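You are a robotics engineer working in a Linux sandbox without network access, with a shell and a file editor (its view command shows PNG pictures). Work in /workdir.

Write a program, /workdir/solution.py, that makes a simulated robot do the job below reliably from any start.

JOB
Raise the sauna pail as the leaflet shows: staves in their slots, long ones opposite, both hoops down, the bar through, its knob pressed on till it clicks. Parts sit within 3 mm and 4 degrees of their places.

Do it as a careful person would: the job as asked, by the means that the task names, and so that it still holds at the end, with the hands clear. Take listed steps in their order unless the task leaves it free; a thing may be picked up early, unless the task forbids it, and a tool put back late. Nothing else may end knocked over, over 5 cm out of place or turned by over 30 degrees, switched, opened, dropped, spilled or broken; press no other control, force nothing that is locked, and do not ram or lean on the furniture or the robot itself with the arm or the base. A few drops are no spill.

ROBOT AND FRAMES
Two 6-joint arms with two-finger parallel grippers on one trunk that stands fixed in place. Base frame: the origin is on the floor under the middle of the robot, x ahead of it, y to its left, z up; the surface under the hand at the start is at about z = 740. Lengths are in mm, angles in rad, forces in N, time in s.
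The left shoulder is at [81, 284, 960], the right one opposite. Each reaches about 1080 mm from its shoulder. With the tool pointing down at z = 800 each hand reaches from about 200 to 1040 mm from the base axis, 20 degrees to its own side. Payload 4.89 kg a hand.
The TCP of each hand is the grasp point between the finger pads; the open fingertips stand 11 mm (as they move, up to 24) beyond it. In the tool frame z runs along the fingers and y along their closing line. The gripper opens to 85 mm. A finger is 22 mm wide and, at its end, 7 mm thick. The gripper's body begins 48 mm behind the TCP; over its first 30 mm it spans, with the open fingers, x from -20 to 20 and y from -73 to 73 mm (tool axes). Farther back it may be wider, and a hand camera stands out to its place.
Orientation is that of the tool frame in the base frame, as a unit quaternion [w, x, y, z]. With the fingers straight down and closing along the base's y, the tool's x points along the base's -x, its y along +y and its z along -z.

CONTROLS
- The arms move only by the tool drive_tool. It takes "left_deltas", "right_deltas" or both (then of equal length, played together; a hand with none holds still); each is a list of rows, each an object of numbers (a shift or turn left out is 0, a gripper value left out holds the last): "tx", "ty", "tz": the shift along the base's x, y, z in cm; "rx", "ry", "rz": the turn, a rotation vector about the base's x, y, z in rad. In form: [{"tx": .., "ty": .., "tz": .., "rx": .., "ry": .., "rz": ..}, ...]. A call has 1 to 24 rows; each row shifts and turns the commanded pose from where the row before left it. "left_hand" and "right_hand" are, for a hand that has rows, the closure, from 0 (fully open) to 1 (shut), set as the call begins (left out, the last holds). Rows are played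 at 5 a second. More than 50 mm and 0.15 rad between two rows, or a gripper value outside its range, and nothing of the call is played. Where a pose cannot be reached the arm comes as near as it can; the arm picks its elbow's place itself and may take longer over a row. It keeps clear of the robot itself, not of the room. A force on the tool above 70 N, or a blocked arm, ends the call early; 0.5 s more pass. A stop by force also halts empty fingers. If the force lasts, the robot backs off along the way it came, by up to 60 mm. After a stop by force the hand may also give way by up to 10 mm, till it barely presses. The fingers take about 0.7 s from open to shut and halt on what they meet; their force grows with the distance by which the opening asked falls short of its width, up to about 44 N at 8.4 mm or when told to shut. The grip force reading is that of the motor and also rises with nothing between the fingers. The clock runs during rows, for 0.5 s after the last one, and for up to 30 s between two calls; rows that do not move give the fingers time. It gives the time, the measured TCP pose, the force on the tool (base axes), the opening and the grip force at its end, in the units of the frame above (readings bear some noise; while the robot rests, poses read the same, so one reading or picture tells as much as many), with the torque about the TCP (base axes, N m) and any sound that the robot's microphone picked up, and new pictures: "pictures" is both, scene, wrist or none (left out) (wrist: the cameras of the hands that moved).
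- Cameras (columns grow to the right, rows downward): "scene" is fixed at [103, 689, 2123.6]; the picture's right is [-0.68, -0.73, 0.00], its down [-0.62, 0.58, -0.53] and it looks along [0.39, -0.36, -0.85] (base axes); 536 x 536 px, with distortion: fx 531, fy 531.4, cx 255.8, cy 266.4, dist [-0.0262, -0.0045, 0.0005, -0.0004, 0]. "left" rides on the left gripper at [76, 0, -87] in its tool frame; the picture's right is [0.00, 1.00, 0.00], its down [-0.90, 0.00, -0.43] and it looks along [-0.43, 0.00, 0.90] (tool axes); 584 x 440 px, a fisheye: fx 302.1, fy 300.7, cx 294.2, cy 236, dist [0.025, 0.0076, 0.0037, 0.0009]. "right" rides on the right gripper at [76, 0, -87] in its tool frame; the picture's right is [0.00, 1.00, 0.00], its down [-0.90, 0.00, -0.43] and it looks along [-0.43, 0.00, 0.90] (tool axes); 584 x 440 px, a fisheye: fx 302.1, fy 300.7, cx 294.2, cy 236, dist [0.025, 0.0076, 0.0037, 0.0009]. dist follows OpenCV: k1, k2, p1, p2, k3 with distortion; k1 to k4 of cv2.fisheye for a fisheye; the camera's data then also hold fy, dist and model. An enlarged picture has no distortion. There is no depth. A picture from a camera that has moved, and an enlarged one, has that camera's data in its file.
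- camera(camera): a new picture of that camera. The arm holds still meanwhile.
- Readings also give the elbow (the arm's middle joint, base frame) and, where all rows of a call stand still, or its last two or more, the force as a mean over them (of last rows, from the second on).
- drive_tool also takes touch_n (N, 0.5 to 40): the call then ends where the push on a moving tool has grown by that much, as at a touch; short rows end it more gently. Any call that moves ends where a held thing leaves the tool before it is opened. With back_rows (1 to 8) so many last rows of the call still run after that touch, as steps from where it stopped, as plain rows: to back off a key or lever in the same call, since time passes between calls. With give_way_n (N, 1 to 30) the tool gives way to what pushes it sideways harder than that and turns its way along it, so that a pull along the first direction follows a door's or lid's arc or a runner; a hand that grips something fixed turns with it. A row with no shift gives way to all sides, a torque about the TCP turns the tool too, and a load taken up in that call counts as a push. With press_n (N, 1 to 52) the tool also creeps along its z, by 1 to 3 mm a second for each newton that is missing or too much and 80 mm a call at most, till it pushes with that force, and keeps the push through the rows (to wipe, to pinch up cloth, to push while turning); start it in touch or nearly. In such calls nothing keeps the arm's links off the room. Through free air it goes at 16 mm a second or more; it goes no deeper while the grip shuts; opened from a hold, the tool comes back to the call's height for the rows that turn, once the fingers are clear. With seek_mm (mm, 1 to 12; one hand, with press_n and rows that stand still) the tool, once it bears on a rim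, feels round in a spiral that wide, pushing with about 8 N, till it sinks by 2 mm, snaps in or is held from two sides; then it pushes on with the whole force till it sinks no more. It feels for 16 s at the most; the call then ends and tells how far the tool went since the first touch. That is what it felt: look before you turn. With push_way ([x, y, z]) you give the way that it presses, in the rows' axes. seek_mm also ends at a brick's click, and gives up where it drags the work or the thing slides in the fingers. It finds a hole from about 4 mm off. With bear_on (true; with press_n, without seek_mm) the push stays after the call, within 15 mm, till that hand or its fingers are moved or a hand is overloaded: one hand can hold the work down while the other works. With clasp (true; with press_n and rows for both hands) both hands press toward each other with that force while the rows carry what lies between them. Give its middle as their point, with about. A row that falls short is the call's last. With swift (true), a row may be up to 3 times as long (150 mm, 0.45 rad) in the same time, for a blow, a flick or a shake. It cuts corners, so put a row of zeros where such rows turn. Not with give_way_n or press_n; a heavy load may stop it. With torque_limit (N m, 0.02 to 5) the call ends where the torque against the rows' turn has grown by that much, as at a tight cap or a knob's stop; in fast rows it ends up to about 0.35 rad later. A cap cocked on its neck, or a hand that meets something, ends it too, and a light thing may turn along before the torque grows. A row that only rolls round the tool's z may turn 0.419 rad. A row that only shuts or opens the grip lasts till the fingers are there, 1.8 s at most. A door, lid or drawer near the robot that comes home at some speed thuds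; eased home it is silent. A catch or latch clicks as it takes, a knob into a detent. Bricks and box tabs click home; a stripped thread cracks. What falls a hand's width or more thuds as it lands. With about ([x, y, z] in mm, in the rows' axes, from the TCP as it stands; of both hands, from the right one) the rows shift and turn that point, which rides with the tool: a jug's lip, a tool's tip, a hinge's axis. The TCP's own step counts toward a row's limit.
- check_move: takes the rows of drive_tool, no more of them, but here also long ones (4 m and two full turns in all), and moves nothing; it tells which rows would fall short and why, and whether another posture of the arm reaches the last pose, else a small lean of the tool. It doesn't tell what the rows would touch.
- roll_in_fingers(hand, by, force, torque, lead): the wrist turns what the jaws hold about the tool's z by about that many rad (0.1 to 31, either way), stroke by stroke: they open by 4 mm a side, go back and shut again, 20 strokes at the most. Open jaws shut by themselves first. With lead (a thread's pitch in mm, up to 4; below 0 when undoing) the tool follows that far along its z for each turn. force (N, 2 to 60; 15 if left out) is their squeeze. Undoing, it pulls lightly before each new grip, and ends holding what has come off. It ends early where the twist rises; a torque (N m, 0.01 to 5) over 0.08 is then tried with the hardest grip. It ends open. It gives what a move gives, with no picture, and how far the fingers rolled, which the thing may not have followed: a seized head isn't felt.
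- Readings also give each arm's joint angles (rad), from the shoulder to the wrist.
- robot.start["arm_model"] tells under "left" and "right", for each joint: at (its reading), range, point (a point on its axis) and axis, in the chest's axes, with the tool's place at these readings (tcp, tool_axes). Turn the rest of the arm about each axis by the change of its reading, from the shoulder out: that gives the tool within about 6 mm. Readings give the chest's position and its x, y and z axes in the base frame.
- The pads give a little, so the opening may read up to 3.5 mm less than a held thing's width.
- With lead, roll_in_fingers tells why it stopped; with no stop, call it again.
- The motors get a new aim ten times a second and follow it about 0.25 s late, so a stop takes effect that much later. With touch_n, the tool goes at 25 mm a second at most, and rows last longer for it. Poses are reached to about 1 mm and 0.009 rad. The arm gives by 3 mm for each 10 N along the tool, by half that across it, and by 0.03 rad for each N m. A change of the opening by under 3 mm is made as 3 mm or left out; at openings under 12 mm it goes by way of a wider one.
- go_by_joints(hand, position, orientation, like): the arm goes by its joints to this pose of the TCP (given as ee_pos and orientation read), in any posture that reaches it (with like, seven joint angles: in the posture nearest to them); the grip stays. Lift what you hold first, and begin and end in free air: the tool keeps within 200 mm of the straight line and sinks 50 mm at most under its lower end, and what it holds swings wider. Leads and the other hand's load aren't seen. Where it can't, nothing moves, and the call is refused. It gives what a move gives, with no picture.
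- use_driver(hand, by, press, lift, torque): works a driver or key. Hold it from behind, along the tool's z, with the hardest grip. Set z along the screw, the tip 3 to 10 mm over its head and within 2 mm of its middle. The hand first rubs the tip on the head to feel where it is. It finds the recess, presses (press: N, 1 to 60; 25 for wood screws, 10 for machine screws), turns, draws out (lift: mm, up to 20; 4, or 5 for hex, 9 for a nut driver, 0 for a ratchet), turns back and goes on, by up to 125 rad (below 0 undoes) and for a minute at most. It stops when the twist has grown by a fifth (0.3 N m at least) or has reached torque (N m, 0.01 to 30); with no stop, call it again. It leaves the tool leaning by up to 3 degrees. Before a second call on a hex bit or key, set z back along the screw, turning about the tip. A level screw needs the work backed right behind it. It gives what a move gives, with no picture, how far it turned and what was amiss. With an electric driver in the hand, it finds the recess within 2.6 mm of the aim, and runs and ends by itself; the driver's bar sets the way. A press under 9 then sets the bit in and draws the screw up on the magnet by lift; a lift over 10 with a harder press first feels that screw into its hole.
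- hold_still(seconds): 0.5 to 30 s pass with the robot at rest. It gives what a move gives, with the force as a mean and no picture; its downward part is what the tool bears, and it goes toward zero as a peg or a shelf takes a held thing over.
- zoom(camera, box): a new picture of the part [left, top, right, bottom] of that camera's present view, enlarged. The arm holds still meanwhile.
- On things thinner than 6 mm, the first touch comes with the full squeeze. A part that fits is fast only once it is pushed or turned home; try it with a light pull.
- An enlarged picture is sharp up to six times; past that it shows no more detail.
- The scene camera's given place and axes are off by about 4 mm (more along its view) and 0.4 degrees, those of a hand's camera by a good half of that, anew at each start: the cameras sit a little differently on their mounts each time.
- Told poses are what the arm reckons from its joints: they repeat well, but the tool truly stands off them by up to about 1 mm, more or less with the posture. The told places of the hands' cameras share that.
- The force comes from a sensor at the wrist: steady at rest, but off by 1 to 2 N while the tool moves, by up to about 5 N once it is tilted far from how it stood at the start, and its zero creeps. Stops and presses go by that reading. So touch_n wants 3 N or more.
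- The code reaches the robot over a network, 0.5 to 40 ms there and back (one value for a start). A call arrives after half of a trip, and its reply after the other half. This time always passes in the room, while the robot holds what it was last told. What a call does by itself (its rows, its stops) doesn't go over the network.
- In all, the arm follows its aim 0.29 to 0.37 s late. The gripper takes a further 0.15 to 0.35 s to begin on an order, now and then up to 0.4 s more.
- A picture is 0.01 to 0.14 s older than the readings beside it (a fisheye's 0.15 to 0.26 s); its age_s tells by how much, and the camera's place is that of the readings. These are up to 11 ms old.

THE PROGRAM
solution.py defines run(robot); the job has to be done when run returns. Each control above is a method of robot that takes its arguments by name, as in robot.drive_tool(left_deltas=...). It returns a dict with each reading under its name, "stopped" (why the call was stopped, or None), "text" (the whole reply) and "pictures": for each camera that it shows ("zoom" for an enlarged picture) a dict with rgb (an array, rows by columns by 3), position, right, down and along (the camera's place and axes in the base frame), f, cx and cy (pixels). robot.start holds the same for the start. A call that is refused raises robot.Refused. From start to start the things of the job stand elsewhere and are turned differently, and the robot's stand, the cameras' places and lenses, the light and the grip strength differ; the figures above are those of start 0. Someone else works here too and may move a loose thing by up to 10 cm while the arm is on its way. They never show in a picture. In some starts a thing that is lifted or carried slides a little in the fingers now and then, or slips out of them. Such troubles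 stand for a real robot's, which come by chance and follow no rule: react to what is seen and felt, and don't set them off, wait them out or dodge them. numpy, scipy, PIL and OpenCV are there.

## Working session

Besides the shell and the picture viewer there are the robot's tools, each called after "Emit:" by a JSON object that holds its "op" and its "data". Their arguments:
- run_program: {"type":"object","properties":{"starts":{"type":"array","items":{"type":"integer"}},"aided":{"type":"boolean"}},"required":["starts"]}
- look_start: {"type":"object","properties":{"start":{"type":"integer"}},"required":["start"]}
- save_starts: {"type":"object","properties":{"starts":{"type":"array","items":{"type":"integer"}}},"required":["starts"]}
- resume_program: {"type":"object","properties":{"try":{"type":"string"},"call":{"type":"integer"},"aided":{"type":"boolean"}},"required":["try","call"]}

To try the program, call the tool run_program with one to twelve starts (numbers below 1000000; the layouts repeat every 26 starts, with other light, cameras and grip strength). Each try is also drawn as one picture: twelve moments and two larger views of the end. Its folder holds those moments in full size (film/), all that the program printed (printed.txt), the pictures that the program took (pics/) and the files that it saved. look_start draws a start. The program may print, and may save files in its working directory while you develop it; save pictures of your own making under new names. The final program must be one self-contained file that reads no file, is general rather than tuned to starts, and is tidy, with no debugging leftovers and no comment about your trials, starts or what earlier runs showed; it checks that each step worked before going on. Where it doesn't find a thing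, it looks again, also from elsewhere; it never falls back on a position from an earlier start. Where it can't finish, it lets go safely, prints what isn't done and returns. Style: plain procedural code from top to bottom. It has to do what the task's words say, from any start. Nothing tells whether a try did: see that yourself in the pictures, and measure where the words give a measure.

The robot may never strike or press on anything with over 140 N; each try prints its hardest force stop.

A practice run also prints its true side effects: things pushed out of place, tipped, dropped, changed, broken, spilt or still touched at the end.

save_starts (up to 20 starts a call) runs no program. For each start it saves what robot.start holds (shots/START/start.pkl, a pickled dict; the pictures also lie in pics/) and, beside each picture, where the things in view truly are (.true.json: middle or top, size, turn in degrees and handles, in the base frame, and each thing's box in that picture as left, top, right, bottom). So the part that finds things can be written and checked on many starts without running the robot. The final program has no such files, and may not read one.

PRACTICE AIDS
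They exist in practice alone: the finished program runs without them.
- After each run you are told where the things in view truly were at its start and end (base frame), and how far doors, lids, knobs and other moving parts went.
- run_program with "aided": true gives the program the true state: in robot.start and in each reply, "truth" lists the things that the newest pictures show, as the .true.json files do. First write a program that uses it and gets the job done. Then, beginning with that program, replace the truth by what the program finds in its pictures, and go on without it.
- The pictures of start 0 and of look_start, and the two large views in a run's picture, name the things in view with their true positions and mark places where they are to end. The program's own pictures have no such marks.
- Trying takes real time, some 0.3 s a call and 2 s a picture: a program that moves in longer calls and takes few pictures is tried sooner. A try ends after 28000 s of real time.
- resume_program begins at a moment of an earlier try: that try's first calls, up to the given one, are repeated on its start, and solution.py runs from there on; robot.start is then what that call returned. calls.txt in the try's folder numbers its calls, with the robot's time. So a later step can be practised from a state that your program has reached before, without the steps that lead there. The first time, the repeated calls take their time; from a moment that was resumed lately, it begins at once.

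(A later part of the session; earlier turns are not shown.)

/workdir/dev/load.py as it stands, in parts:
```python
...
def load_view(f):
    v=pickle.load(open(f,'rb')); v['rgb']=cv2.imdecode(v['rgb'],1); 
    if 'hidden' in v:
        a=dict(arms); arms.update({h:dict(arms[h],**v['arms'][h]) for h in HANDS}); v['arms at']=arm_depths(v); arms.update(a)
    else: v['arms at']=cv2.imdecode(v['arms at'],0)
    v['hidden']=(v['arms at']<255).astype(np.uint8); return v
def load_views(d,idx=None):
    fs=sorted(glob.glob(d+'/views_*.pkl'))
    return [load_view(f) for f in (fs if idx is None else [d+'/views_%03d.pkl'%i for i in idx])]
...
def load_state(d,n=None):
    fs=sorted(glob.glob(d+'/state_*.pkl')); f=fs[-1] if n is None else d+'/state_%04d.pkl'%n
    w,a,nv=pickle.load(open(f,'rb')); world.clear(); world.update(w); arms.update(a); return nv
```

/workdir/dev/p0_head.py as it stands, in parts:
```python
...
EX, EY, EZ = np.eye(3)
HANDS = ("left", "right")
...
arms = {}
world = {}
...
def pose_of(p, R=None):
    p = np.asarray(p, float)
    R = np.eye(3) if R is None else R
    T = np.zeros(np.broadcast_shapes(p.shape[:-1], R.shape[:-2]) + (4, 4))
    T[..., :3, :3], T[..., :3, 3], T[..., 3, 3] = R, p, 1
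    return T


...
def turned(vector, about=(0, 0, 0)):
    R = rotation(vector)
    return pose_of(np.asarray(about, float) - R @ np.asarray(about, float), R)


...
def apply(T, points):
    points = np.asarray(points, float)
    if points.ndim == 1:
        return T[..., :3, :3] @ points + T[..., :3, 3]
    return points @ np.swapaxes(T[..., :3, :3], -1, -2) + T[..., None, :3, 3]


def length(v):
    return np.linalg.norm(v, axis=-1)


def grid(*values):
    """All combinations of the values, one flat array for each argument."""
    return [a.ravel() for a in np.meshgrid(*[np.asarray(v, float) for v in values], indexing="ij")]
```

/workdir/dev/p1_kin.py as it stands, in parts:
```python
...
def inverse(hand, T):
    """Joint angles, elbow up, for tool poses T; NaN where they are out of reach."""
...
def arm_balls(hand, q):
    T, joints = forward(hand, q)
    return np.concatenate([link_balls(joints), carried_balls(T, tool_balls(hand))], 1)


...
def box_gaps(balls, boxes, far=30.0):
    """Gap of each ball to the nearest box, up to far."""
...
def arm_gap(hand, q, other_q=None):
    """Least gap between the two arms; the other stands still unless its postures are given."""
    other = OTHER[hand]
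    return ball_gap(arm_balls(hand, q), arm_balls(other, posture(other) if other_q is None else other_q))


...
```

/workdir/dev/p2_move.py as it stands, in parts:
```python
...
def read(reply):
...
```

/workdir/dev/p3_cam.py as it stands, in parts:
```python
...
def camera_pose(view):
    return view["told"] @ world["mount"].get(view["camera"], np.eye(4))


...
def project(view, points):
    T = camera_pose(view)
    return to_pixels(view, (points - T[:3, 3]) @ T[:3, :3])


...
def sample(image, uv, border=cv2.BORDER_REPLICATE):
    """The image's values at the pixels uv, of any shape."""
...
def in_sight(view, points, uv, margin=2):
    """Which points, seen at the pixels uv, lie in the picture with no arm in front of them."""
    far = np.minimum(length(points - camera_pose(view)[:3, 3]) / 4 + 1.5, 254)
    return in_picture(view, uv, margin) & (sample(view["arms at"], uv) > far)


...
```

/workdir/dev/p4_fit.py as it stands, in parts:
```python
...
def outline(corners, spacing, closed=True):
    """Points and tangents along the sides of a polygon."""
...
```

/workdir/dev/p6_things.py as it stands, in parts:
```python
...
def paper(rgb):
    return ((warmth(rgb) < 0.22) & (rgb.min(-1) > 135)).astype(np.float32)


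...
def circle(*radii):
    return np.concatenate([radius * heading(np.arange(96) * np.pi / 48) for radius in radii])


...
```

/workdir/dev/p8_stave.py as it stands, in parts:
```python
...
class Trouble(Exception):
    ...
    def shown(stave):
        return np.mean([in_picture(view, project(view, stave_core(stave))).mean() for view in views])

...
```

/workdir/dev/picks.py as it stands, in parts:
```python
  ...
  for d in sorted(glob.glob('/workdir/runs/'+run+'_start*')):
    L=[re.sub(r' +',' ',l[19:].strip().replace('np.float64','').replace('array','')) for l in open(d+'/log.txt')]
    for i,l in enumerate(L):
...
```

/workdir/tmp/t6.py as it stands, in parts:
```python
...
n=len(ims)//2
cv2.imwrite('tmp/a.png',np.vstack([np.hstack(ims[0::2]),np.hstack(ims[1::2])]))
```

```bash
cd /workdir; cat dev/p10_run.py dev/e8.py dev/ed.py dev/env.py dev/load.py dev/sv.py dev/lg.sh; ls runs | tail -15; df -h /workdir | tail -1; du -sh runs
```

```text
# ---------------------------------------------------------------- the job
def persist(robot, step, name):
    """Makes the moves of a step, and recovers from trouble, till the step is done."""
    trace("===", name, "calls", world["calls"])  #DEV
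    snapshot()  #DEV
    world["troubles"] = 0
    for _ in range(24):
        try:
            step(robot, name)
        except Trouble as trouble:
            trace("TROUBLE", trouble)  #DEV
            world["troubles"] += 1
            if world["troubles"] > 8:
                raise
            recover(robot)
        if name in world["fitted"]:
            return
    raise Trouble("the %s didn't come to sit in its place" % NAMES[name])


def set_down(robot, hand):
    """Lowers what the hand holds till it rests on something, and lets go of it."""
    if not arms[hand]["engaged"]:
        T = parking_pose(hand) if arms[hand]["held"]["kind"] in STAVES else world["taken at"]
        if T is not None and travel(robot, {hand: shift(z=70) @ T}):
            go(robot, hand, shift(z=15) @ T)
        reach_down(robot, hand, shift(z=TABLE - arms[hand]["aim"][2, 3]) @ arms[hand]["aim"])
    let_go(robot, hand)
    back_off(robot, hand)


def withdraw(robot):
    """Empties the hands and takes them clear of the work."""
    for hand in HANDS:
        if holds(hand):
            set_down(robot, hand)
        forget_load(hand)
    if "base" in world:
        travel(robot, {hand: rest_pose(hand) for hand in HANDS}, {hand: OPEN for hand in HANDS})


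def run(robot):
    steps = {"wide": fit_hoop, "narrow": fit_hoop, "bar": thread_bar, "knob": press_knob, "pail": true_up}
    try:
        get_ready(robot)
        raise_staves(robot)
        for name, step in steps.items():
            persist(robot, step, name)
        print("The pail is raised.")
    except (Trouble, robot.Refused) as trouble:
        missing = ["%d staves" % (SLOTS - len(world["placed"]))] * (len(world["placed"]) < SLOTS)
        missing += [NAMES[name] for name in steps if name not in world["fitted"]]
        print("Stopped, as %s. Not done: %s." % (trouble, ", ".join(missing)))
    withdraw(robot)
    trace("END", world["calls"])  #DEV
def resume_state(robot, path):
    w, a, nv = pickle.load(open(path, "rb")); world.update(w); arms.update(a)
    for hand in HANDS: arms[hand].setdefault("engaged", False)
    for k, v in {"at pail": None, "fitted": [], "pressed at": 0.0, "from above": False, "heard": "", "presses": 0}.items(): world.setdefault(k, v)
    read(robot.start)


def run(robot):
    import glob
    for f in sorted(glob.glob("/workdir/runs/*/state_*.pkl"))[::-1]:
        w, a, _ = pickle.load(open(f, "rb"))
        if abs(w["clock"] - robot.start["clock"]) < 1 and length(a["left"]["pose"][:3, 3] - robot.start["left_ee_pos"]) < 2: break
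    else:
        print("no state"); return
    resume_state(robot, f)
    try:
        for name, step in (("wide", fit_hoop), ("narrow", fit_hoop), ("bar", thread_bar), ("knob", press_knob), ("pail", true_up)):
            world["troubles"] = 0
            if name in world["fitted"]: continue
            for _ in range(8):
                try:
                    step(robot, name)
                except Trouble as t:
                    trace("TROUBLE", t); world["troubles"] += 1
                    if world["troubles"] > 1: raise
                    recover(robot)
                if name in world["fitted"]: break
            snapshot()
    except Trouble as t:
        print(t)
    move(robot, {h: rest_pose(h) for h in HANDS})
import re
def sub(f,a,b,n=1):
    s=open('/workdir/dev/'+f).read()
    assert s.count(a)>=1,(f,a[:60])
    assert n==0 or s.count(a)==n,(f,a[:60],s.count(a))
    open('/workdir/dev/'+f,'w').write(s.replace(a,b))
def func(f,name,new):
    s=open('/workdir/dev/'+f).read()
    m=re.search(r'^def '+name+r'\(.*?(?=^\S|\Z)',s.split('\0')[0][0:],re.S|re.M) if False else None
    i=s.index('\ndef '+name+'(')+1 if not s.startswith('def '+name+'(') else 0
    m=re.compile(r'\n\n\n(?=\S)').search(s,i)
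    j=m.start() if m else len(s.rstrip('\n'))
    open('/workdir/dev/'+f,'w').write(s[:i]+new.strip('\n')+s[j:])
for f in ('p0_head','p1_kin','p2_move','p3_cam','p4_fit','load'): exec(open(f'/workdir/dev/{f}.py').read())
import os,time
for f in ('p5_find','p6_things','p7_plan','p8_stave','p9_rest'):
    if os.path.exists(f'/workdir/dev/{f}.py'): exec(open(f'/workdir/dev/{f}.py').read())
VERB=[True]
def trace(*a):
    if VERB[0]: print(*a)
world['mount']={}
for h in HANDS: arms[h]={'root':np.array([60,420*SIDE[h],960.]),'load':np.zeros((0,4)),'width':85.}
import glob, pickle, json, sys
sys.path.insert(0,'/workdir/dev')
from mont import mont
np.set_printoptions(precision=2, suppress=True, linewidth=220)
def load_view(f):
    v=pickle.load(open(f,'rb')); v['rgb']=cv2.imdecode(v['rgb'],1); 
    if 'hidden' in v:
        a=dict(arms); arms.update({h:dict(arms[h],**v['arms'][h]) for h in HANDS}); v['arms at']=arm_depths(v); arms.update(a)
    else: v['arms at']=cv2.imdecode(v['arms at'],0)
    v['hidden']=(v['arms at']<255).astype(np.uint8); return v
def load_views(d,idx=None):
    fs=sorted(glob.glob(d+'/views_*.pkl'))
    return [load_view(f) for f in (fs if idx is None else [d+'/views_%03d.pkl'%i for i in idx])]
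def truth(s):
    T={}
    for c in ('scene','left','right'):
        for t in json.load(open(f'/workdir/shots/{s%26}/pics/000_{c}.true.json'))['things']: T[tuple(t['centre'])]=t
    return list(T.values())
def shown(v,mask=True):
    im=v['rgb'][:,:,::-1].copy()
    if mask: cv2.drawContours(im,cv2.findContours(v['hidden'],cv2.RETR_LIST,cv2.CHAIN_APPROX_SIMPLE)[0],-1,(255,0,255),1)
    return im
SV=[0,1,2,4,7,9,14,15,19,23]
def load_run(s,calib=True):
    d=f'/workdir/runs/010_start{s}'; w,tags=pickle.load(open(d+'/world.pkl','rb')); V=load_views(d)
    world.clear(); world.update(w); world['mount']={}
    if calib and os.path.exists(d+'/calib.pkl'): world.update(pickle.load(open(d+'/calib.pkl','rb')))
    return V,tags
def ortho(V,low,high,z,step,T=None,best=False):
    P=level_grid(low,high,z,step)
    if T is not None: P=apply(T,P.reshape(-1,3)).reshape(P.shape)
    acc=np.zeros(P.shape,np.float32); W=np.zeros(P.shape[:2],np.float32)
    for v in V:
        uv=project(v,P); c=camera_pose(v); ok=in_picture(v,uv)&(sample(v['hidden'],uv)==0)&((P-c[:3,3])@c[:3,2]>30)
        w=ok*(unit(c[:3,3]-P)[...,2]**(200 if best else 4)+1e-30)
        acc+=w[...,None]*sample(v['rgb'],uv); W+=w
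    return (acc/(W[...,None]+1e-37))[::-1,::-1,::-1].astype(np.uint8).copy()
def ticks(im,low,high,step,every=20):
    for x in range(int(np.ceil(low[0]/every))*every,int(high[0]),every):
        r=im.shape[0]-1-int(round((x-low[0])/step)); cv2.putText(im,str(x),(0,r+4),0,.35,(255,255,255))
        for y in range(int(np.ceil(low[1]/every))*every,int(high[1]),every):
            c=im.shape[1]-1-int(round((y-low[1])/step)); cv2.circle(im,(c,r),1,(255,255,0),-1); cv2.putText(im,str(y),(c-10,10),0,.35,(255,255,255))
    return im
def draw(im,v,model,T,col,cre=0):
    p,t,w,rim=visible_edges(model,T,camera_pose(v)[:3,3],cre)
    for a,b in zip(project(v,p-2*t),project(v,p+2*t)): cv2.line(im,tuple(np.clip(a*16,-1e5,1e5).astype(int)),tuple(np.clip(b*16,-1e5,1e5).astype(int)),col,1,cv2.LINE_AA,4)
def tiles(V,tags):
    G={}
    for v,g in zip(V,tags):
        if g[0]=='survey': G.setdefault(g[1:3],(g[3],[]))[1].append(v)
    return list(G.values())
def crop(v,c,items,r=80,size=380,cre=1):
    u=project(v,c); k=size/(2*r*scale_of(v,c)); w=dict(v)
    w['focal']=v['focal']*k; w['centre']=(v['centre']-u)*k+size/2
    im=cv2.warpAffine(v['rgb'][:,:,::-1],np.array([[k,0,size/2-k*u[0]],[0,k,size/2-k*u[1]]]),(size,size),flags=cv2.INTER_CUBIC)
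    for m,T,col in items: draw(im,w,m,T,col,cre)
    return im
def load_state(d,n=None):
    fs=sorted(glob.glob(d+'/state_*.pkl')); f=fs[-1] if n is None else d+'/state_%04d.pkl'%n
    w,a,nv=pickle.load(open(f,'rb')); world.clear(); world.update(w); arms.update(a); return nv
# sv.py rundir out cols size idx...   montage of saved views
import sys,pickle,cv2,numpy as np
d,out,cols,size=sys.argv[1],sys.argv[2],int(sys.argv[3]),int(sys.argv[4])
ims=[]
for i in sys.argv[5:]:
    v=pickle.load(open(f'{d}/views_{int(i):03d}.pkl','rb')); im=cv2.imdecode(v['rgb'],1)[:,:,::-1].copy(); h=cv2.imdecode(v['hidden'],0) if 'hidden' in v else (cv2.imdecode(v['arms at'],0)<255).astype(np.uint8)
    cv2.drawContours(im,cv2.findContours(h,cv2.RETR_LIST,cv2.CHAIN_APPROX_SIMPLE)[0],-1,(255,0,255),1)
    k=size/max(im.shape[:2]); im=cv2.resize(im,None,fx=k,fy=k,interpolation=cv2.INTER_AREA); c=np.zeros((size,size,3),np.uint8); c[:im.shape[0],:im.shape[1]]=im[:size,:size]
    cv2.putText(c,i+v['camera'][0],(4,16),0,.6,(0,255,255),2); ims.append(c)
while len(ims)%cols: ims.append(0*ims[0])
cv2.imwrite(out,np.vstack([np.hstack(ims[k:k+cols]) for k in range(0,len(ims),cols)]))
#!/bin/bash
# lg.sh RUN START FROM TO [width] : log lines, compact
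sed -n "$3,$4p" /workdir/runs/$1_start$2/log.txt | sed -E 's/^\[ *([0-9]+)\.[0-9]\|[ 0-9]*\|[ 0-9]*\]/\1/; s/np\.float64//g; s/array//g; s/  +/ /g' | cut -c1-${5:-170}
013_start19
014_start19
015_start19
016_start19
017_start19
018_start26
018_start27
018_start29
018_start30
018_start31
018_start32
018_start33
018_start34
018_start36
018_start37
/dev/vda        252G  5.8G   76G   8% /
4.3G	runs
```

```bash
cd /workdir; cp -r dev tmp/dev_bak4
cat > tmp/easel.py <<'E'
exec(open('/workdir/dev/env.py').read())
import sys
d=f'/workdir/runs/018_start{sys.argv[1]}'
load_state(d)
fx=[b for b in world['fixed'] if abs(b[1][1]-216)<1]
T,half=fx[1]; E=T@pose_of([-205,0,-90])
print('easel',E[:3,3]-world['base'][:3,3], E[:3,0])
al=np.arange(-200,201,10)
offs=np.arange(-60,61,4)
for f in sorted(glob.glob(d+'/views_*.pkl')):
    v=load_view(f); P=apply(E,np.stack(grid(offs,al,[0]),-1)); uv=project(v,P); seen=in_sight(v,P,uv).reshape(len(offs),-1)
    cols=seen.all(0)
    if cols.sum()<8: continue
    p=sample(paper(v['rgb']),uv).reshape(len(offs),-1)[:,cols]
    m=p.mean(1); k=np.argmax(np.diff(m)); print(v['n'],cols.sum(),offs[k]+2,round(float(np.diff(m).max()),2),end=' | ')
E
python3 tmp/easel.py 34; echo; grep -n "TEXT\|TROUBLE" runs/018_start34/log.txt | cut -c1-220 | head -40
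```

```text
easel [204.    -2.   -23.91] [1. 0. 0.]
19 30 2 0.75 | 21 31 -2 0.84 | 23 31 2 0.74 | 26 28 -2 0.64 | 28 28 -2 0.96 | 30 32 -2 0.69 | 37 12 2 1.0 | 38 30 2 0.8 | 46 34 2 0.71 | 47 19 2 0.53 | 57 19 2 0.76 | 61 24 -2 1.0 | 62 27 2 0.94 | 63 26 -2 0.85 | 71 17 2 0.83 | 72 29 2 0.76 | 73 15 -2 0.92 | 82 14 2 0.58 | 87 13 2 0.92 | 90 15 6 0.47 | 96 31 2 0.81 | 97 14 -2 0.5 | 106 18 2 0.83 | 107 9 2 1.0 | 137 14 -2 0.94 | 140 8 30 0.27 | 141 18 -2 1.0 | 142 16 2 1.0 | 143 11 -2 1.0 | 147 13 6 0.76 | 158 23 6 0.13 | 168 20 -58 0.0 | 177 14 6 0.68 | 178 19 18 0.34 | 181 9 2 0.54 | 182 8 2 0.61 | 183 10 -2 0.8 | 196 16 -30 0.29 | 198 28 -18 0.11 | 201 15 -38 0.27 | 202 18 -34 0.22 | 203 19 -42 0.2 | 205 27 -30 0.23 | 206 28 -30 0.44 | 207 26 -30 0.22 | 209 17 -30 0.23 | 210 8 -38 0.32 | 212 27 -30 0.35 | 213 28 -26 0.3 | 214 26 -30 0.23 | 215 14 54 0.48 | 216 20 -22 0.35 | 217 14 -34 0.29 | 219 27 -26 0.42 | 220 29 -26 0.43 | 221 26 -30 0.42 | 222 14 58 0.26 | 223 20 -26 0.3 | 224 14 -30 0.33 | 227 11 -22 1.0 | 229 19 -58 0.0 | 236 29 -22 0.33 | 237 35 -18 0.13 | 238 37 -22 0.06 | 239 37 -18 0.22 | 246 29 -22 0.13 | 247 40 58 0.14 | 248 41 -18 0.06 | 249 37 -18 0.22 | 257 8 -22 0.38 | 259 14 -18 0.14 | 260 14 38 0.14 | 263 16 -18 0.16 | 264 16 -18 0.15 | 266 26 -26 0.39 | 267 34 -58 0.0 | 268 41 -18 0.13 | 275 21 -22 0.39 | 276 34 -58 0.0 | 277 32 -58 0.0 | 278 16 -22 0.31 | 279 40 -18 0.1 | 280 31 -58 0.0 | 
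148:[ 510.8| 781|  82]    TEXT ['stopped in row 3 (left hand): the held thing left the tool; the commanded pose is now the measured one'] {}
149:[ 510.8| 781|  82] TROUBLE the part didn't stay in the fingers
267:[ 950.9|1275| 113] TROUBLE the fingers met something on their way down
273:[ 978.0|1302| 116] TROUBLE the fingers met something on their way down
279:[1002.4|1327| 120] TROUBLE the fingers met something on their way down
388:[1271.4|1689| 132]    TEXT ['heard: snap'] {}
```

```bash
cd /workdir; grep -n "views 1[789][0-9]\|views 20[0-9]\|view 1[789][0-9]" runs/018_start34/log.txt | head -3; dev/lg.sh 018 34 228 290 190
```

```text
222:[ 798.4|1101| 105] look right [ 970.79 -523.53] views 171 left 4 [('s', 971.0, -524.0, 746.0, 0.9)]
224:[ 803.2|1105| 105]    check view 174 0.95 [ 0.2  -0.37 -0.12]
227:[ 813.8|1115| 106] held right left views 175 short 0.88 [-0.1  -0.88  0.59] [-0.51 -0.69  0.67] w 34.0
818 taken 10.4 [-0.6 -0.3 -1.2] [ 1.1 -0.6 -2.3]
827 held left left views 177 short 0.84 [0.27 0.01 0.12] [ 0.08 -0.01 -1.41] w 10.4
832 trim [-1.83 -0.59 0. ] [-0.9 0.2 -1. ]
833 trim [-1.22 0.03 0. ] [-0.7 0.5 -0.5]
834 trim [ 0.33 -0.02 0. ] [-0.1 0.7 -0.7]
836 touched left left 4.2 [ 0.3 0.3 -0.4]
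836 seat 11 (0, 0) lag [-2.44 -0.45 0. ] at [0.28 0.43 0.09] force [-0.39 0.16 -0.4 ] 10.4
840 stands 11 views 179 [(0.81, [-0.1, 0.2, -0.6]), (0.84, [-0.1, 0.6, -0.0]), (0.78, [1.1, 0.0, 0.1])]
840 === slot 10 short calls 614
849 look left [965.45 200.97] views 181 left 3 [('s', 940.0, 121.0, 747.0, 0.85), ('s', 965.0, 201.0, 747.0, 0.72)]
849 pick left short [965.46 201.11 747.46] 1.5 ((18.0), ([0., 0., 0.]), (5.5)) 55.0
855 check view 184 0.92 [-0.21 -0.37 -0.11]
859 shut 34.0 [-0.3 0.3 -0.7]
862 meet left [770.22 180.25 913.91] [-0.38 -0.45 -0.81] [ 0.32 0.75 -0.57] grasp [ -1.5 0. 104. ] [ 0. 0. -1.] 11.0
865 held left right views 185 short 0.83 [ 0.09 -0.26 1.1 ] [-0.37 0.69 0.73] w 34.0
870 taken 10.4 [ 1.1 -3.1 -1.6] [ 0.7 0.3 -0.9]
878 held right right views 187 short 0.76 [-0.73 -0.4 -0.68] [-0.61 0.95 0.64] w 10.4
883 trim [-0.37 0.14 0. ] [-0.2 -1.3 -0.9]
885 touched right left 2.7 [ 0.7 -0.3 0.5]
885 seat 10 (0, 0) lag [0. 0. 0.] at [-0.07 0.36 -1.48] force [-0.29 0.71 0.5 ] 10.4
889 stands 10 views 189 [(0.85, [0.0, 0.0, -0.3]), (0.85, [0.0, 0.2, -0.1]), (0.93, [-0.2, -0.1, -0.1])]
889 === slot 9 short calls 651
896 look left [690.33 387.37] views 191 left 2 [('s', 691.0, 387.0, 747.0, 0.86)]
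896 pick left short [690.63 386.56 747.18] 0.4 ((48.0), ([0., 0., 0.]), (5.5)) 55.0
899 check view 194 0.92 [ 0.14 0.06 -0.26]
904 shut 34.0 [-0.2 0.5 -0.8]
906 meet left [770.22 180.25 913.91] [-0.04 -0.79 -0.62] [ 0.45 0.55 -0.7 ] grasp [ -1.5 0. 104. ] [ 0. 0. -1.] 11.0
908 held left right views 195 short 0.88 [0.43 0.21 0.43] [ 0.38 -0.29 -0.74] w 34.0
913 taken 10.4 [ 1.1 -2.5 -0.5] [ 0.2 0.1 -1. ]
921 held right right views 197 short 0.74 [-0.28 -0.55 0.21] [-0.15 0.56 0.09] w 10.4
927 trim [0.1 0.52 0. ] [-0.7 -0.3 0.2]
929 touched right left 3.3 [ 0.1 -0.6 1.1]
929 seat 9 (0, 0) lag [0. 0. 0.] at [-0.19 -0.24 -0.81] force [0.14 0.59 1.1 ] 10.4
933 stands 9 views 199 [(0.76, [0.3, 0.0, -0.3]), (0.79, [0.3, 0.5, 0.6]), (0.73, [0.1, 0.1, -0.5])]
933 === slot 8 short calls 688
942 look left [940.01 120.97] views 201 left 1 [('s', 903.0, 107.0, 748.0, 0.82)]
942 pick left short [902.54 106.54 748.02] 1.0 ((28.0), ([0., 0., 0.]), (5.5)) 55.0
948 check view 204 0.79 [-0.26 -0.68 -0.68]
950 touched left left 16.5 [ 0.2 0.1 -1.1]
950 TROUBLE the fingers met something on their way down
963 look left [902.54 106.54] views 205 left 2 [('s', 902.0, 107.0, 747.0, 0.77), ('s', 877.0, 149.0, 798.0, 0.52)]
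971 look left [877.06 149.47] views 208 left 1 [('s', 902.0, 106.0, 747.0, 0.77)]
971 pick left short [902.06 106.18 746.9 ] 1.1 ((28.0), ([0., 0., 0.]), (5.5)) 55.0
975 check view 211 0.91 [ 0.19 -0.74 -0.41]
978 touched left left 16.2 [-0.1 0.3 -0.9]
978 TROUBLE the fingers met something on their way down
988 look left [902.06 106.18] views 212 left 1 [('s', 902.0, 107.0, 748.0, 0.76)]
995 look left [901.88 106.98] views 215 left 1 [('s', 902.0, 106.0, 748.0, 0.8)]
995 pick left short [902.02 106.33 748.11] 1.0 ((28.0), ([0., 0., 0.]), (5.5)) 55.0
999 check view 218 0.86 [ 0.27 -0.58 -0.5 ]
1002 touched left left 7.0 [-0.3 0.1 -0.9]
1002 TROUBLE the fingers met something on their way down
1012 look left [902.02 106.33] views 219 left 1 [('s', 902.0, 107.0, 748.0, 0.74)]
1020 look left [902.21 106.98] views 222 left 1 [('s', 902.0, 106.0, 747.0, 0.81)]
1020 pick left short [902.26 106.47 747.31] 1.0 ((28.0), ([0., 0., 0.]), (5.5)) 55.0
1024 check view 225 0.83 [-0.05 -0.73 -0.41]
1027 touched left left 2.4 [ 0.1 0.5 -0.7]
1029 shut 32.4 [ 1.3 0.2 -0.4]
1032 meet left [770.22 180.25 913.91] [-0.3 -0.71 -0.64] [ 0.79 0.19 -0.58] grasp [ -1.5 0. 104. ] [ 0. 0. -1.] 11.0
1035 held left right views 226 short 0.8 [-0.08 -0. -0.32] [ 0.6 -0.06 0.45] w 32.4
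1040 taken 10.4 [-0.1 -2.4 1.8] [ 0.3 0.4 -1.3]
1049 held right right views 228 short 0.75 [ 0.87 -0.03 0.63] [-0.28 -0.15 0.05] w 10.4
1054 trim [-0.95 -0.7 0. ] [ 0. -0.6 -0.4]
```

```bash
cd /workdir; cat > tmp/easel2.py <<'E'
exec(open('/workdir/dev/env.py').read())
d='/workdir/runs/018_start34'
load_state(d,614)
fx=[b for b in world['fixed'] if abs(b[1][1]-216)<1]
T,half=fx[1]; E=T@pose_of([-205,0,-90]); print(E[:3,3],world['base'][:3,3])
S=E@turned(np.pi/6*EY)
ims=[]
for v in load_views(d,[181,183,184,185,186,187,188,196]):
    im=shown(v)
    p,t=outline(apply(S,np.array([[0,-210,0],[0,210,0],[0,210,297],[0,-210,297]])),4)
    c=camera_pose(v); ok=((p-c[:3,3])@c[:3,2])>20
    for u in project(v,p[ok]): cv2.circle(im,tuple(np.clip(u,-1e4,1e4).astype(int)),2,(0,0,255),-1)
    im=cv2.resize(im,(360,360)); cv2.putText(im,str(v['n'])+v['camera'][0],(4,16),0,.6,(0,255,255),2); ims.append(im)
cv2.imwrite('tmp/a.png',np.vstack([np.hstack(ims[:4]),np.hstack(ims[4:])]))
E
python3 tmp/easel2.py
```

```text
[964.22 -51.75 740.  ] [760.22 -49.75 763.91]
```

View /workdir/tmp/a.png

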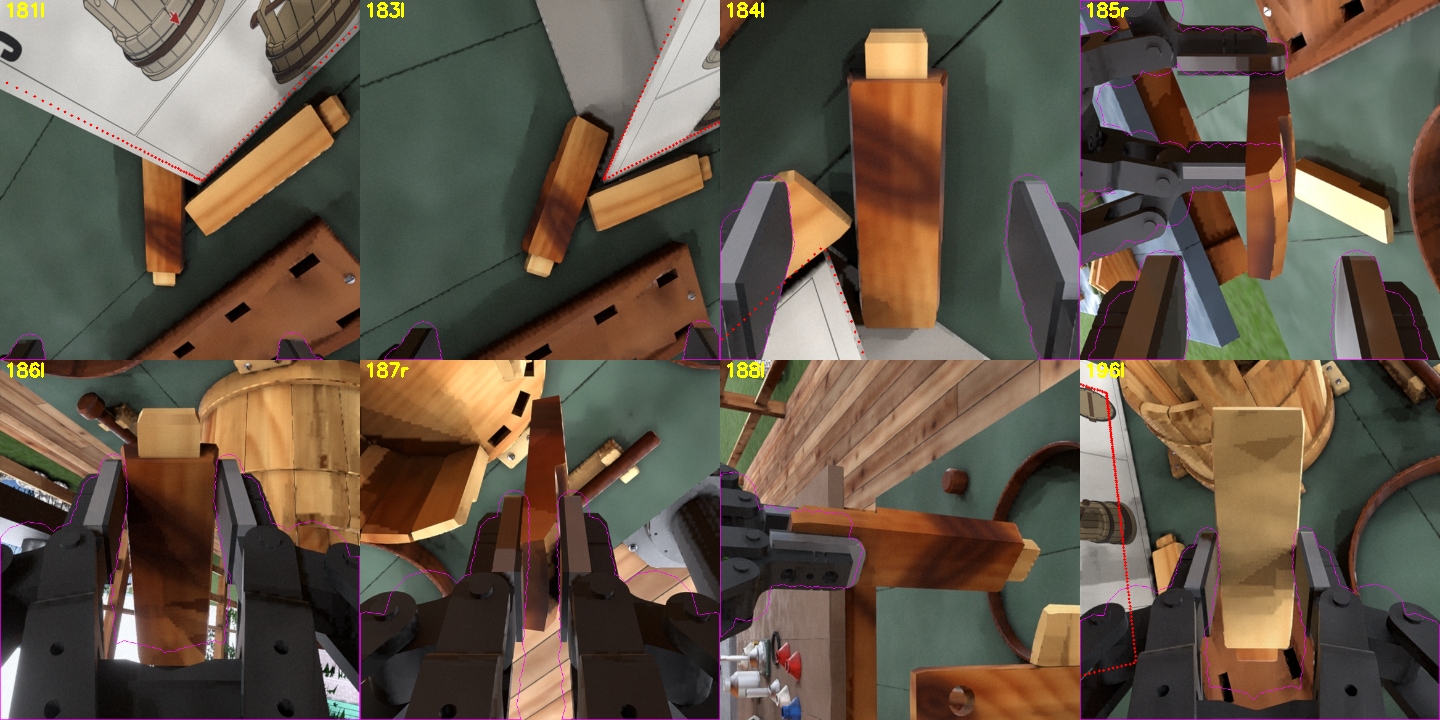

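```bash
cd /workdir; for s in 26 27 29 30 31 32 33 36 37; do python3 tmp/easel.py $s | tail -1 | tr '|' '\n' | awk '$4>0.5{printf "%s:%s ",$1,$3}' | awk -v s=$s '{print s, $1,$2,"...", $(NF-3),$(NF-2),$(NF-1),$NF}'; done
cat > tmp/easel3.py <<'E'
exec(open('/workdir/dev/env.py').read())
d='/workdir/runs/018_start34'
load_state(d,614)
fx=[b for b in world['fixed'] if abs(b[1][1]-216)<1]
for v in load_views(d,range(183,197)):
    out=[]
    for h in HANDS:
        arms[h].update(v['arms'][h]); b=arm_balls(h,arms[h]['q'])[0]; g=box_gaps(b,fx,200.); out.append((h,round(float(g.min())),b[g.argmin()].round(),arms[h]['pose'][:3,3].round()))
    print(v['n'],*out)
E
python3 tmp/easel3.py
```

```text
26 19:2 21:-2 ... 237:2 255:2 290:2 292:-2
27 19:2 21:-2 ... 216:10 256:6 292:2 301:2
29 19:2 21:-2 ... 183:6 239:2 276:6 279:6
30 19:2 21:-2 ... 43:2 44:6 46:6 48:2
31 19:2 21:-2 ... 230:6 231:6 370:2 379:2
32 19:2 21:-2 ... 260:2 262:-2 264:2 266:6
33 19:2 21:-2 ... 76:2 79:2 80:2 81:-2
36 19:6 21:2 ... 264:18 334:2 343:6 346:6
37 19:2 21:-2 ... 146:2 152:6 155:2 156:2
183 ('left', 125, array([934., 231., 927.,  13.]), array([951., 276., 921.])) ('right', 200, array([ 108., -291.,  960.,   66.]), array([ 709., -293., 1024.]))
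184 ('left', 65, array([976., 194., 916.,  18.]), array([943., 222., 825.])) ('right', 200, array([ 108., -291.,  960.,   66.]), array([ 709., -293., 1024.]))
185 ('left', 200, array([ 60., 282., 960.,  66.]), array([770., 180., 914.])) ('right', 200, array([  23., -287.,  960.,   66.]), array([718.,  62., 985.]))
186 ('left', 200, array([ 60., 282., 960.,  66.]), array([770., 180., 914.])) ('right', 200, array([  23., -287.,  960.,   66.]), array([718.,  62., 985.]))
187 ('left', 200, array([ 46., 282., 960.,  66.]), array([ 765.,   10., 1001.])) ('right', 200, array([  26., -286.,  960.,   66.]), array([ 692., -120.,  999.]))
188 ('left', 200, array([ 46., 282., 960.,  66.]), array([ 765.,   10., 1001.])) ('right', 200, array([  26., -286.,  960.,   66.]), array([ 692., -120.,  999.]))
189 ('left', 200, array([ 46., 282., 960.,  66.]), array([ 765.,   10., 1001.])) ('right', 200, array([  24., -287.,  960.,   66.]), array([ 703., -108.,  964.]))
190 ('left', 200, array([ 46., 282., 960.,  66.]), array([ 765.,   10., 1001.])) ('right', 200, array([  24., -287.,  960.,   66.]), array([ 703., -108.,  964.]))
191 ('left', 200, array([ 47., 282., 960.,  66.]), array([768., 303., 913.])) ('right', 200, array([  24., -287.,  960.,   66.]), array([ 703., -108.,  964.]))
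192 ('left', 200, array([ 87., 284., 960.,  66.]), array([686., 391., 950.])) ('right', 200, array([  24., -287.,  960.,   66.]), array([ 703., -108.,  964.]))
193 ('left', 200, array([118., 295., 960.,  66.]), array([739., 505., 903.])) ('right', 200, array([  24., -287.,  960.,   66.]), array([ 703., -108.,  964.]))
194 ('left', 200, array([ 82., 284., 960.,  66.]), array([690., 386., 825.])) ('right', 200, array([  24., -287.,  960.,   66.]), array([ 703., -108.,  964.]))
195 ('left', 200, array([ 76., 283., 960.,  66.]), array([769., 181., 914.])) ('right', 200, array([   3., -294.,  960.,   66.]), array([717., 104., 986.]))
196 ('left', 200, array([ 76., 283., 960.,  66.]), array([769., 181., 914.])) ('right', 200, array([   3., -294.,  960.,   66.]), array([717., 104., 986.]))
```

```bash
cd /workdir; cat dev/seats.py; python3 dev/seats.py 018 | tail -32 | cut -c1-200
```

```text
import sys,re,glob,numpy as np
num=lambda s:[float(x) for x in re.findall(r'-?\d+\.?\d*',s)]
rows=[]
for run in sys.argv[1:]:
  for d in sorted(glob.glob('/workdir/runs/'+run+'_start*')):
    held=None
    for l in open(d+'/log.txt'):
        l=l[19:]
        m=re.match(r' *held (\w+) (\w+) views (\d+) (short|long) ([\d.]+) \[(.*?)\] \[(.*?)\] w ([\d.]+)',l)
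        if m and m[1]==m[2]: held=m; first=True; pushes=0
        if ' push ' in l: pushes=pushes+1 if held else 0
        m=re.match(r' *seat (\d+) \((.*?)\) lag \[(.*?)\] at \[(.*?)\]',l)
        if m and first:
            first=False
            at=num(m[4]); rows.append((d.split('/')[-1],int(m[1]),held[1][0],held[3],held[4][0],float(held[5]),num(held[6]),num(held[7]),at,pushes))
print(len(rows),'fail',sum(r[8][2]>=4 for r in rows))
for r in rows:
    if r[8][2]>=4 or r[9]: print(*r)
ok=np.array([r[7] for r in rows if r[8][2]<4 and not r[9]]); print('ok rot mean/std',ok.mean(0),ok.std(0),np.percentile(np.abs(ok[:,2]),[50,75,90,100]))
018_start27 13 r 133 s 0.71 [0.51, -0.03, -2.03] [-0.07, 0.47, -1.92] [0.67, 0.6, 2.19] 3
018_start27 14 r 143 s 0.73 [0.72, -1.76, -1.13] [-0.92, 0.01, -3.34] [0.07, -0.15, 13.53] 0
018_start27 14 r 145 s 0.75 [-0.1, 0.44, 0.35] [0.0, -0.04, 0.64] [-0.1, 0.0, 13.7] 0
018_start27 14 r 147 s 0.72 [0.29, -0.96, -0.23] [0.98, -0.05, -0.3] [-0.77, -0.07, 13.42] 0
018_start27 14 r 149 s 0.76 [-0.45, -0.64, 0.37] [0.21, 0.3, 0.07] [-0.14, -0.05, 13.66] 0
018_start27 14 r 151 s 0.79 [-0.18, -0.78, 0.29] [-0.27, 0.42, 0.9] [1.0, 0.32, -1.21] 2
018_start27 5 l 183 s 0.79 [-0.28, 0.71, -0.58] [1.39, 0.12, -0.95] [-0.4, 0.49, 14.98] 0
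018_start29 3 l 81 s 0.7 [-0.07, -0.12, 0.1] [-0.18, 0.31, 2.11] [-0.01, -0.12, 0.27] 1
018_start29 13 r 91 s 0.72 [-0.11, -0.04, -1.2] [0.05, 0.6, -1.68] [-1.22, 0.36, -0.65] 1
018_start29 1 l 111 s 0.67 [-4.34, -2.99, 2.17] [-4.16, -2.72, -176.24] [35.98, 50.76, 87.98] 0
018_start29 1 l 113 s 0.75 [-0.89, -1.46, -1.0] [-1.4, 3.28, -1.09] [0.04, -0.28, -1.0] 2
018_start29 15 r 133 s 0.73 [-1.19, 0.39, 0.51] [0.07, 1.28, -0.06] [0.03, -0.18, 14.84] 0
018_start29 0 r 143 s 0.75 [0.16, -0.33, -0.48] [0.3, 0.52, -1.37] [0.57, -0.26, 13.71] 0
018_start29 5 l 153 s 0.75 [-0.44, 1.0, -0.01] [0.57, 0.78, -1.67] [-0.72, 0.06, 0.9] 3
018_start29 8 l 213 s 0.76 [1.35, 1.26, 0.45] [0.57, -0.57, -2.61] [0.33, 1.1, 11.12] 3
018_start29 8 l 215 s 0.74 [-0.32, 0.4, 0.27] [0.24, 0.34, -0.52] [-0.03, 0.67, 11.11] 3
018_start31 1 l 166 s 0.57 [-0.86, 0.28, -0.23] [-0.68, 4.45, -179.65] [0.61, -0.75, 14.85] 0
018_start31 1 l 168 s 0.8 [-1.86, -1.2, -0.2] [-0.55, -3.12, -179.71] [30.94, 49.59, 87.13] 0
018_start31 1 l 170 s 0.65 [-0.34, -0.93, -1.2] [0.57, 0.01, 0.85] [0.48, -0.83, 13.58] 0
018_start31 15 l 180 s 0.79 [1.23, 0.56, 0.18] [0.25, -0.12, 1.36] [0.55, -0.36, -1.01] 3
018_start31 0 r 190 s 0.78 [0.6, 0.07, 0.62] [-0.13, 0.24, -1.47] [0.37, -0.14, -0.86] 3
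018_start31 7 l 220 s 0.74 [1.16, -1.77, -0.44] [-1.47, -0.64, -0.56] [-0.77, 0.06, 15.05] 0
018_start31 11 l 230 s 0.8 [1.42, -0.91, 1.55] [-0.09, -0.01, -2.21] [0.89, 0.54, -0.52] 1
018_start31 10 l 240 s 0.76 [0.96, -0.04, 1.23] [-0.03, -0.02, -1.93] [0.6, 0.73, 0.06] 1
018_start31 8 l 260 s 0.78 [1.35, 0.7, -0.32] [0.21, -0.33, -2.35] [0.28, 0.47, -0.69] 3
018_start33 13 r 85 s 0.74 [1.05, -0.86, -0.93] [-0.18, 0.12, -3.1] [0.12, 1.62, 8.87] 3
018_start34 4 l 47 l 0.75 [3.73, -0.16, 0.03] [0.11, -1.11, -2.16] [-0.34, 0.06, -0.92] 2
018_start34 13 r 77 s 0.73 [0.43, 0.38, -0.92] [0.23, 0.22, -2.37] [0.7, 0.27, -1.58] 1
018_start34 1 l 97 s 0.79 [0.37, 0.41, 0.19] [-0.14, 0.38, 1.33] [0.16, 0.04, -0.57] 1
018_start34 7 r 167 s 0.82 [1.4, -0.47, 0.65] [-0.22, -0.18, 1.53] [0.66, -0.13, 0.11] 1
018_start36 13 r 117 s 0.74 [0.67, 0.84, 0.95] [0.97, -0.15, -3.27] [0.61, 0.14, -0.6] 2
ok rot mean/std [-0.17088608  0.02329114  0.15075949] [0.82882132 0.6002947  1.04770608] [0.76 1.28 1.68 2.75]
```

```bash
cd /workdir; grep -h -B3 "other arm" runs/018_start*/log.txt | sed -E 's/^\[ *([0-9]+)\.[0-9]\|[ 0-9]*\|[ 0-9]*\]/\1/; s/np\.float64//g; s/array//g; s/  +/ /g' | cut -c1-260 | head -24; grep -c "other arm" runs/018_start*/log.txt; grep -h "TEXT" runs/018_start*/log.txt | sed -E 's/.*TEXT//; s/[0-9]+(\.[0-9]+)?/N/g' | cut -c1-110 | sort | uniq -c | sort -rn | head -14
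```

```text
684 check view 160 0.66 [-0.49 1.04 0.34]
689 shut 0.0 [-0.6 1.2 0.9]
689 TROUBLE the part didn't stay in the fingers
699 TEXT ['right hand out of reach, approached as far as the arm can: row 5 (row 5: the arm would meet the other arm; short by 3.0 mm and 0.017 rad)'] {'swift': True, 'right_hand': 0.0}
699 travel failed right False [ 656.92 -159.14 1054.47] [ 0.23 0.23 1.67 2.23 1.64 -1.31] 470
702 TEXT ['right hand out of reach, approached as far as the arm can: row 5 (row 5: the arm would meet the other arm; short by 39.0 mm and 0.14 rad)'] {'swift': True, 'right_hand': 0.0}
runs/018_start26/log.txt:0
runs/018_start27/log.txt:0
runs/018_start29/log.txt:0
runs/018_start30/log.txt:0
runs/018_start31/log.txt:0
runs/018_start32/log.txt:0
runs/018_start33/log.txt:0
runs/018_start34/log.txt:0
runs/018_start36/log.txt:0
runs/018_start37/log.txt:2
    104  ['left hand out of reach, approached as far as the arm can: row N (row N: joint N at its end (N is at the sho
     22  ['hardest press of base, trunk or arm so far: N N'] {}
     10  ['the left forearm leant on something, up to N N', 'hardest press of base, trunk or arm so far: N N', 'stoppe
      8  ['stopped in row N (right hand): the force on the tool passed its limit at N N (the readings are from after t
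      5  ['heard: snap'] {}
      3  ['stopped in row N (right hand): the held thing left the tool; the commanded pose is now the measured one'] {
      2  ['right hand out of reach, approached as far as the arm can: row N (row N: the arm would meet the other arm; 
      2  ['heard: thud'] {'right_hand': N}
      1  ['the left forearm leant on something, up to N N', 'stopped in row N (left hand): the arm was blocked (forear
      1  ['stopped in row N (left hand): the held thing left the tool; the commanded pose is now the measured one'] {}
      1  ['heard: thud, thud'] {'swift': True, 'left_hand': N}
      1  ['heard: thud, thud', 'stopped in row N (right hand): the held thing left the tool; the commanded pose is now
      1  ['heard: thud', 'stopped in row N (right hand): the held thing left the tool; the commanded pose is now the m
      1  ['heard: thud', 'stopped in row N (left hand): the held thing left the tool; the commanded pose is now the me
```

```bash
cd /workdir; ls runs/018_start27 | grep -v "views_\|state_"; ls runs/018_start27/film | head -20
```

```text
calls.txt
film
film.png
log.txt
pics
printed.txt
solution.py
00_0s.png
01_37s.png
02_119s.png
03_171s.png
04_277s.png
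05_383s.png
06_586s.png
07_802s.png
08_988s.png
09_1156s.png
10_1423s.png
11_1652s.png
```

```bash
cd /workdir; for s in 27 29 31 34 36; do n=$(grep "bar views" runs/018_start$s/log.txt | tail -1 | sed -E 's/.*bar views ([0-9]+).*/\1/'); h=$(grep "hoop narrow" runs/018_start$s/log.txt | tail -1 | sed -E 's/.*views ([0-9]+).*/\1/'); python3 dev/sv.py runs/018_start$s tmp/e$s.png 1 300 $((h)) $((n+1)); done; python3 -c "
import cv2,numpy as np
cv2.imwrite('tmp/a.png',np.hstack([cv2.imread(f'tmp/e{s}.png') for s in (27,29,31,34,36)]))"; grep -c "at its end" runs/018_start*/log.txt | tr '\n' ' '; grep -h -B4 "at its end" runs/018_start31/log.txt | sed -E 's/^\[ *([0-9]+)\.[0-9]\|[ 0-9]*\|[ 0-9]*\]/\1/; s/  +/ /g' | cut -c1-240 | head -7
```

```text
runs/018_start26/log.txt:0 runs/018_start27/log.txt:0 runs/018_start29/log.txt:52 runs/018_start30/log.txt:0 runs/018_start31/log.txt:52 runs/018_start32/log.txt:0 runs/018_start33/log.txt:0 runs/018_start34/log.txt:0 runs/018_start36/log.txt:0 runs/018_start37/log.txt:0 711 touched left left 18.5 [0.1 0.4 0.3]
711 seat 1 (1.8, 0) lag [-0.21 0.19 0. ] at [ 2.16 -0.13 14.5 ] force [0.24 0.33 0.3 ] 10.5
715 TROUBLE the tenon didn't find its slot
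721 held left left views 168 short 0.8 [-1.86 -1.2 -0.2 ] [ -0.55 -3.12 -179.71] w 10.5
723 TEXT ['left hand out of reach, approached as far as the arm can: row 7 (row 7: joint 6 at its end (1 is at the shoulder); short by 2.0 mm and 0.157 rad)'] {}
724 TEXT ['left hand out of reach, approached as far as the arm can: row 1 (row 1: joint 6 at its end (1 is at the shoulder); short by 5.0 mm and 0.14 rad)'] {}
745 trim [-10.11 -53.51 0. ] [-1.1 -0.3 -1.4]
```

View /workdir/tmp/a.png

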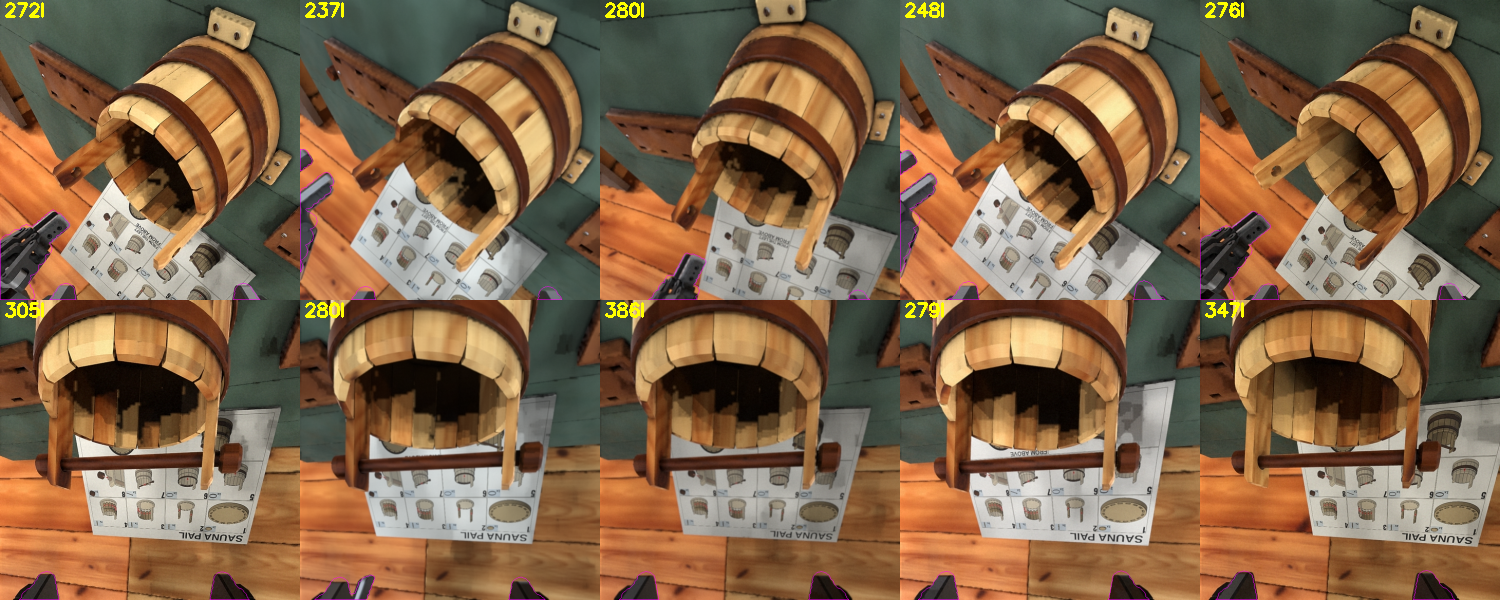

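```bash
cd /workdir; cat > tmp/t.py <<'E'
exec(open('/workdir/dev/env.py').read())
d='/workdir/runs/018_start37'
for n in (470,):
    load_state(d,n)
    for h in HANDS: print(h,arms[h]['pose'][:3,3],arms[h]['pose'][:3,2],arms[h]['q'],arms[h]['width'])
    a,b=arm_balls('right',arms['right']['q'])[0],arm_balls('left',arms['left']['q'])[0]
    g=length(a[:,None,:3]-b[None,:,:3])-a[:,None,3]-b[None,:,3]; i,j=np.unravel_index(g.argmin(),g.shape); print(g.min(),i,j,a[i],b[j],len(a))
    print({h:T[:3,3] for h,T in world['goals'].items()})
    for h,T in world['goals'].items(): print(arm_gap(h,inverse(h,T)[0]))
E
python3 tmp/t.py; grep -n "survey" runs/018_start*/log.txt | awk '{print $1,$(NF>4?3:3),$4,$5}' | sed -E 's/runs.018_start//; s/.log.txt//' | cut -c1-50 | head -0; for s in 26 27 29 30 31 32 33 34 36 37; do echo -n "$s: "; grep -o "survey [0-9]*" runs/018_start$s/log.txt | cut -c8- | tr '\n' ' '; echo; done; dev/lg.sh 018 37 1 999 | grep -A12 "^689 TROUBLE" | cut -c1-150
```

```text
left [ 751.2 -196.1  852.9] [ 0.44  0.22 -0.87] [0.7  1.2  0.56 1.98 2.05 0.48] 47.7
right [ 687.7 -166.2 1079.3] [ 0.26  0.03 -0.97] [ 0.19  0.29  1.49  2.04  1.59 -1.48] 85.1
-10.023142554756845 72 20 [ 646.77 -170.61 1055.86   13.  ] [ 614.68 -134.04 1040.65   48.  ] 73
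{'right': array([ 656.92, -159.14, 1054.47])}
[-37.74]
26: 16 
27: 16 
29: 16 
30: 15 
31: 16 10 
32: 15 15 15 15 15 14 15 15 14 15 
33: 15 
34: 16 
36: 16 1 
37: 15 
689 TROUBLE the part didn't stay in the fingers
699 TEXT ['right hand out of reach, approached as far as the arm can: row 5 (row 5: the arm would meet the other arm; short by 3.0 mm and 0.017 rad)']
699 travel failed right False [ 656.92 -159.14 1054.47] [ 0.23 0.23 1.67 2.23 1.64 -1.31] 470
702 TEXT ['right hand out of reach, approached as far as the arm can: row 5 (row 5: the arm would meet the other arm; short by 39.0 mm and 0.14 rad)']
702 travel failed right False [ 702.41 -56.07 1037.94] [ 0.46 0.68 0.94 1.52 1.97 -2.28] 471
702 TROUBLE no place to look from
709 END 473
```

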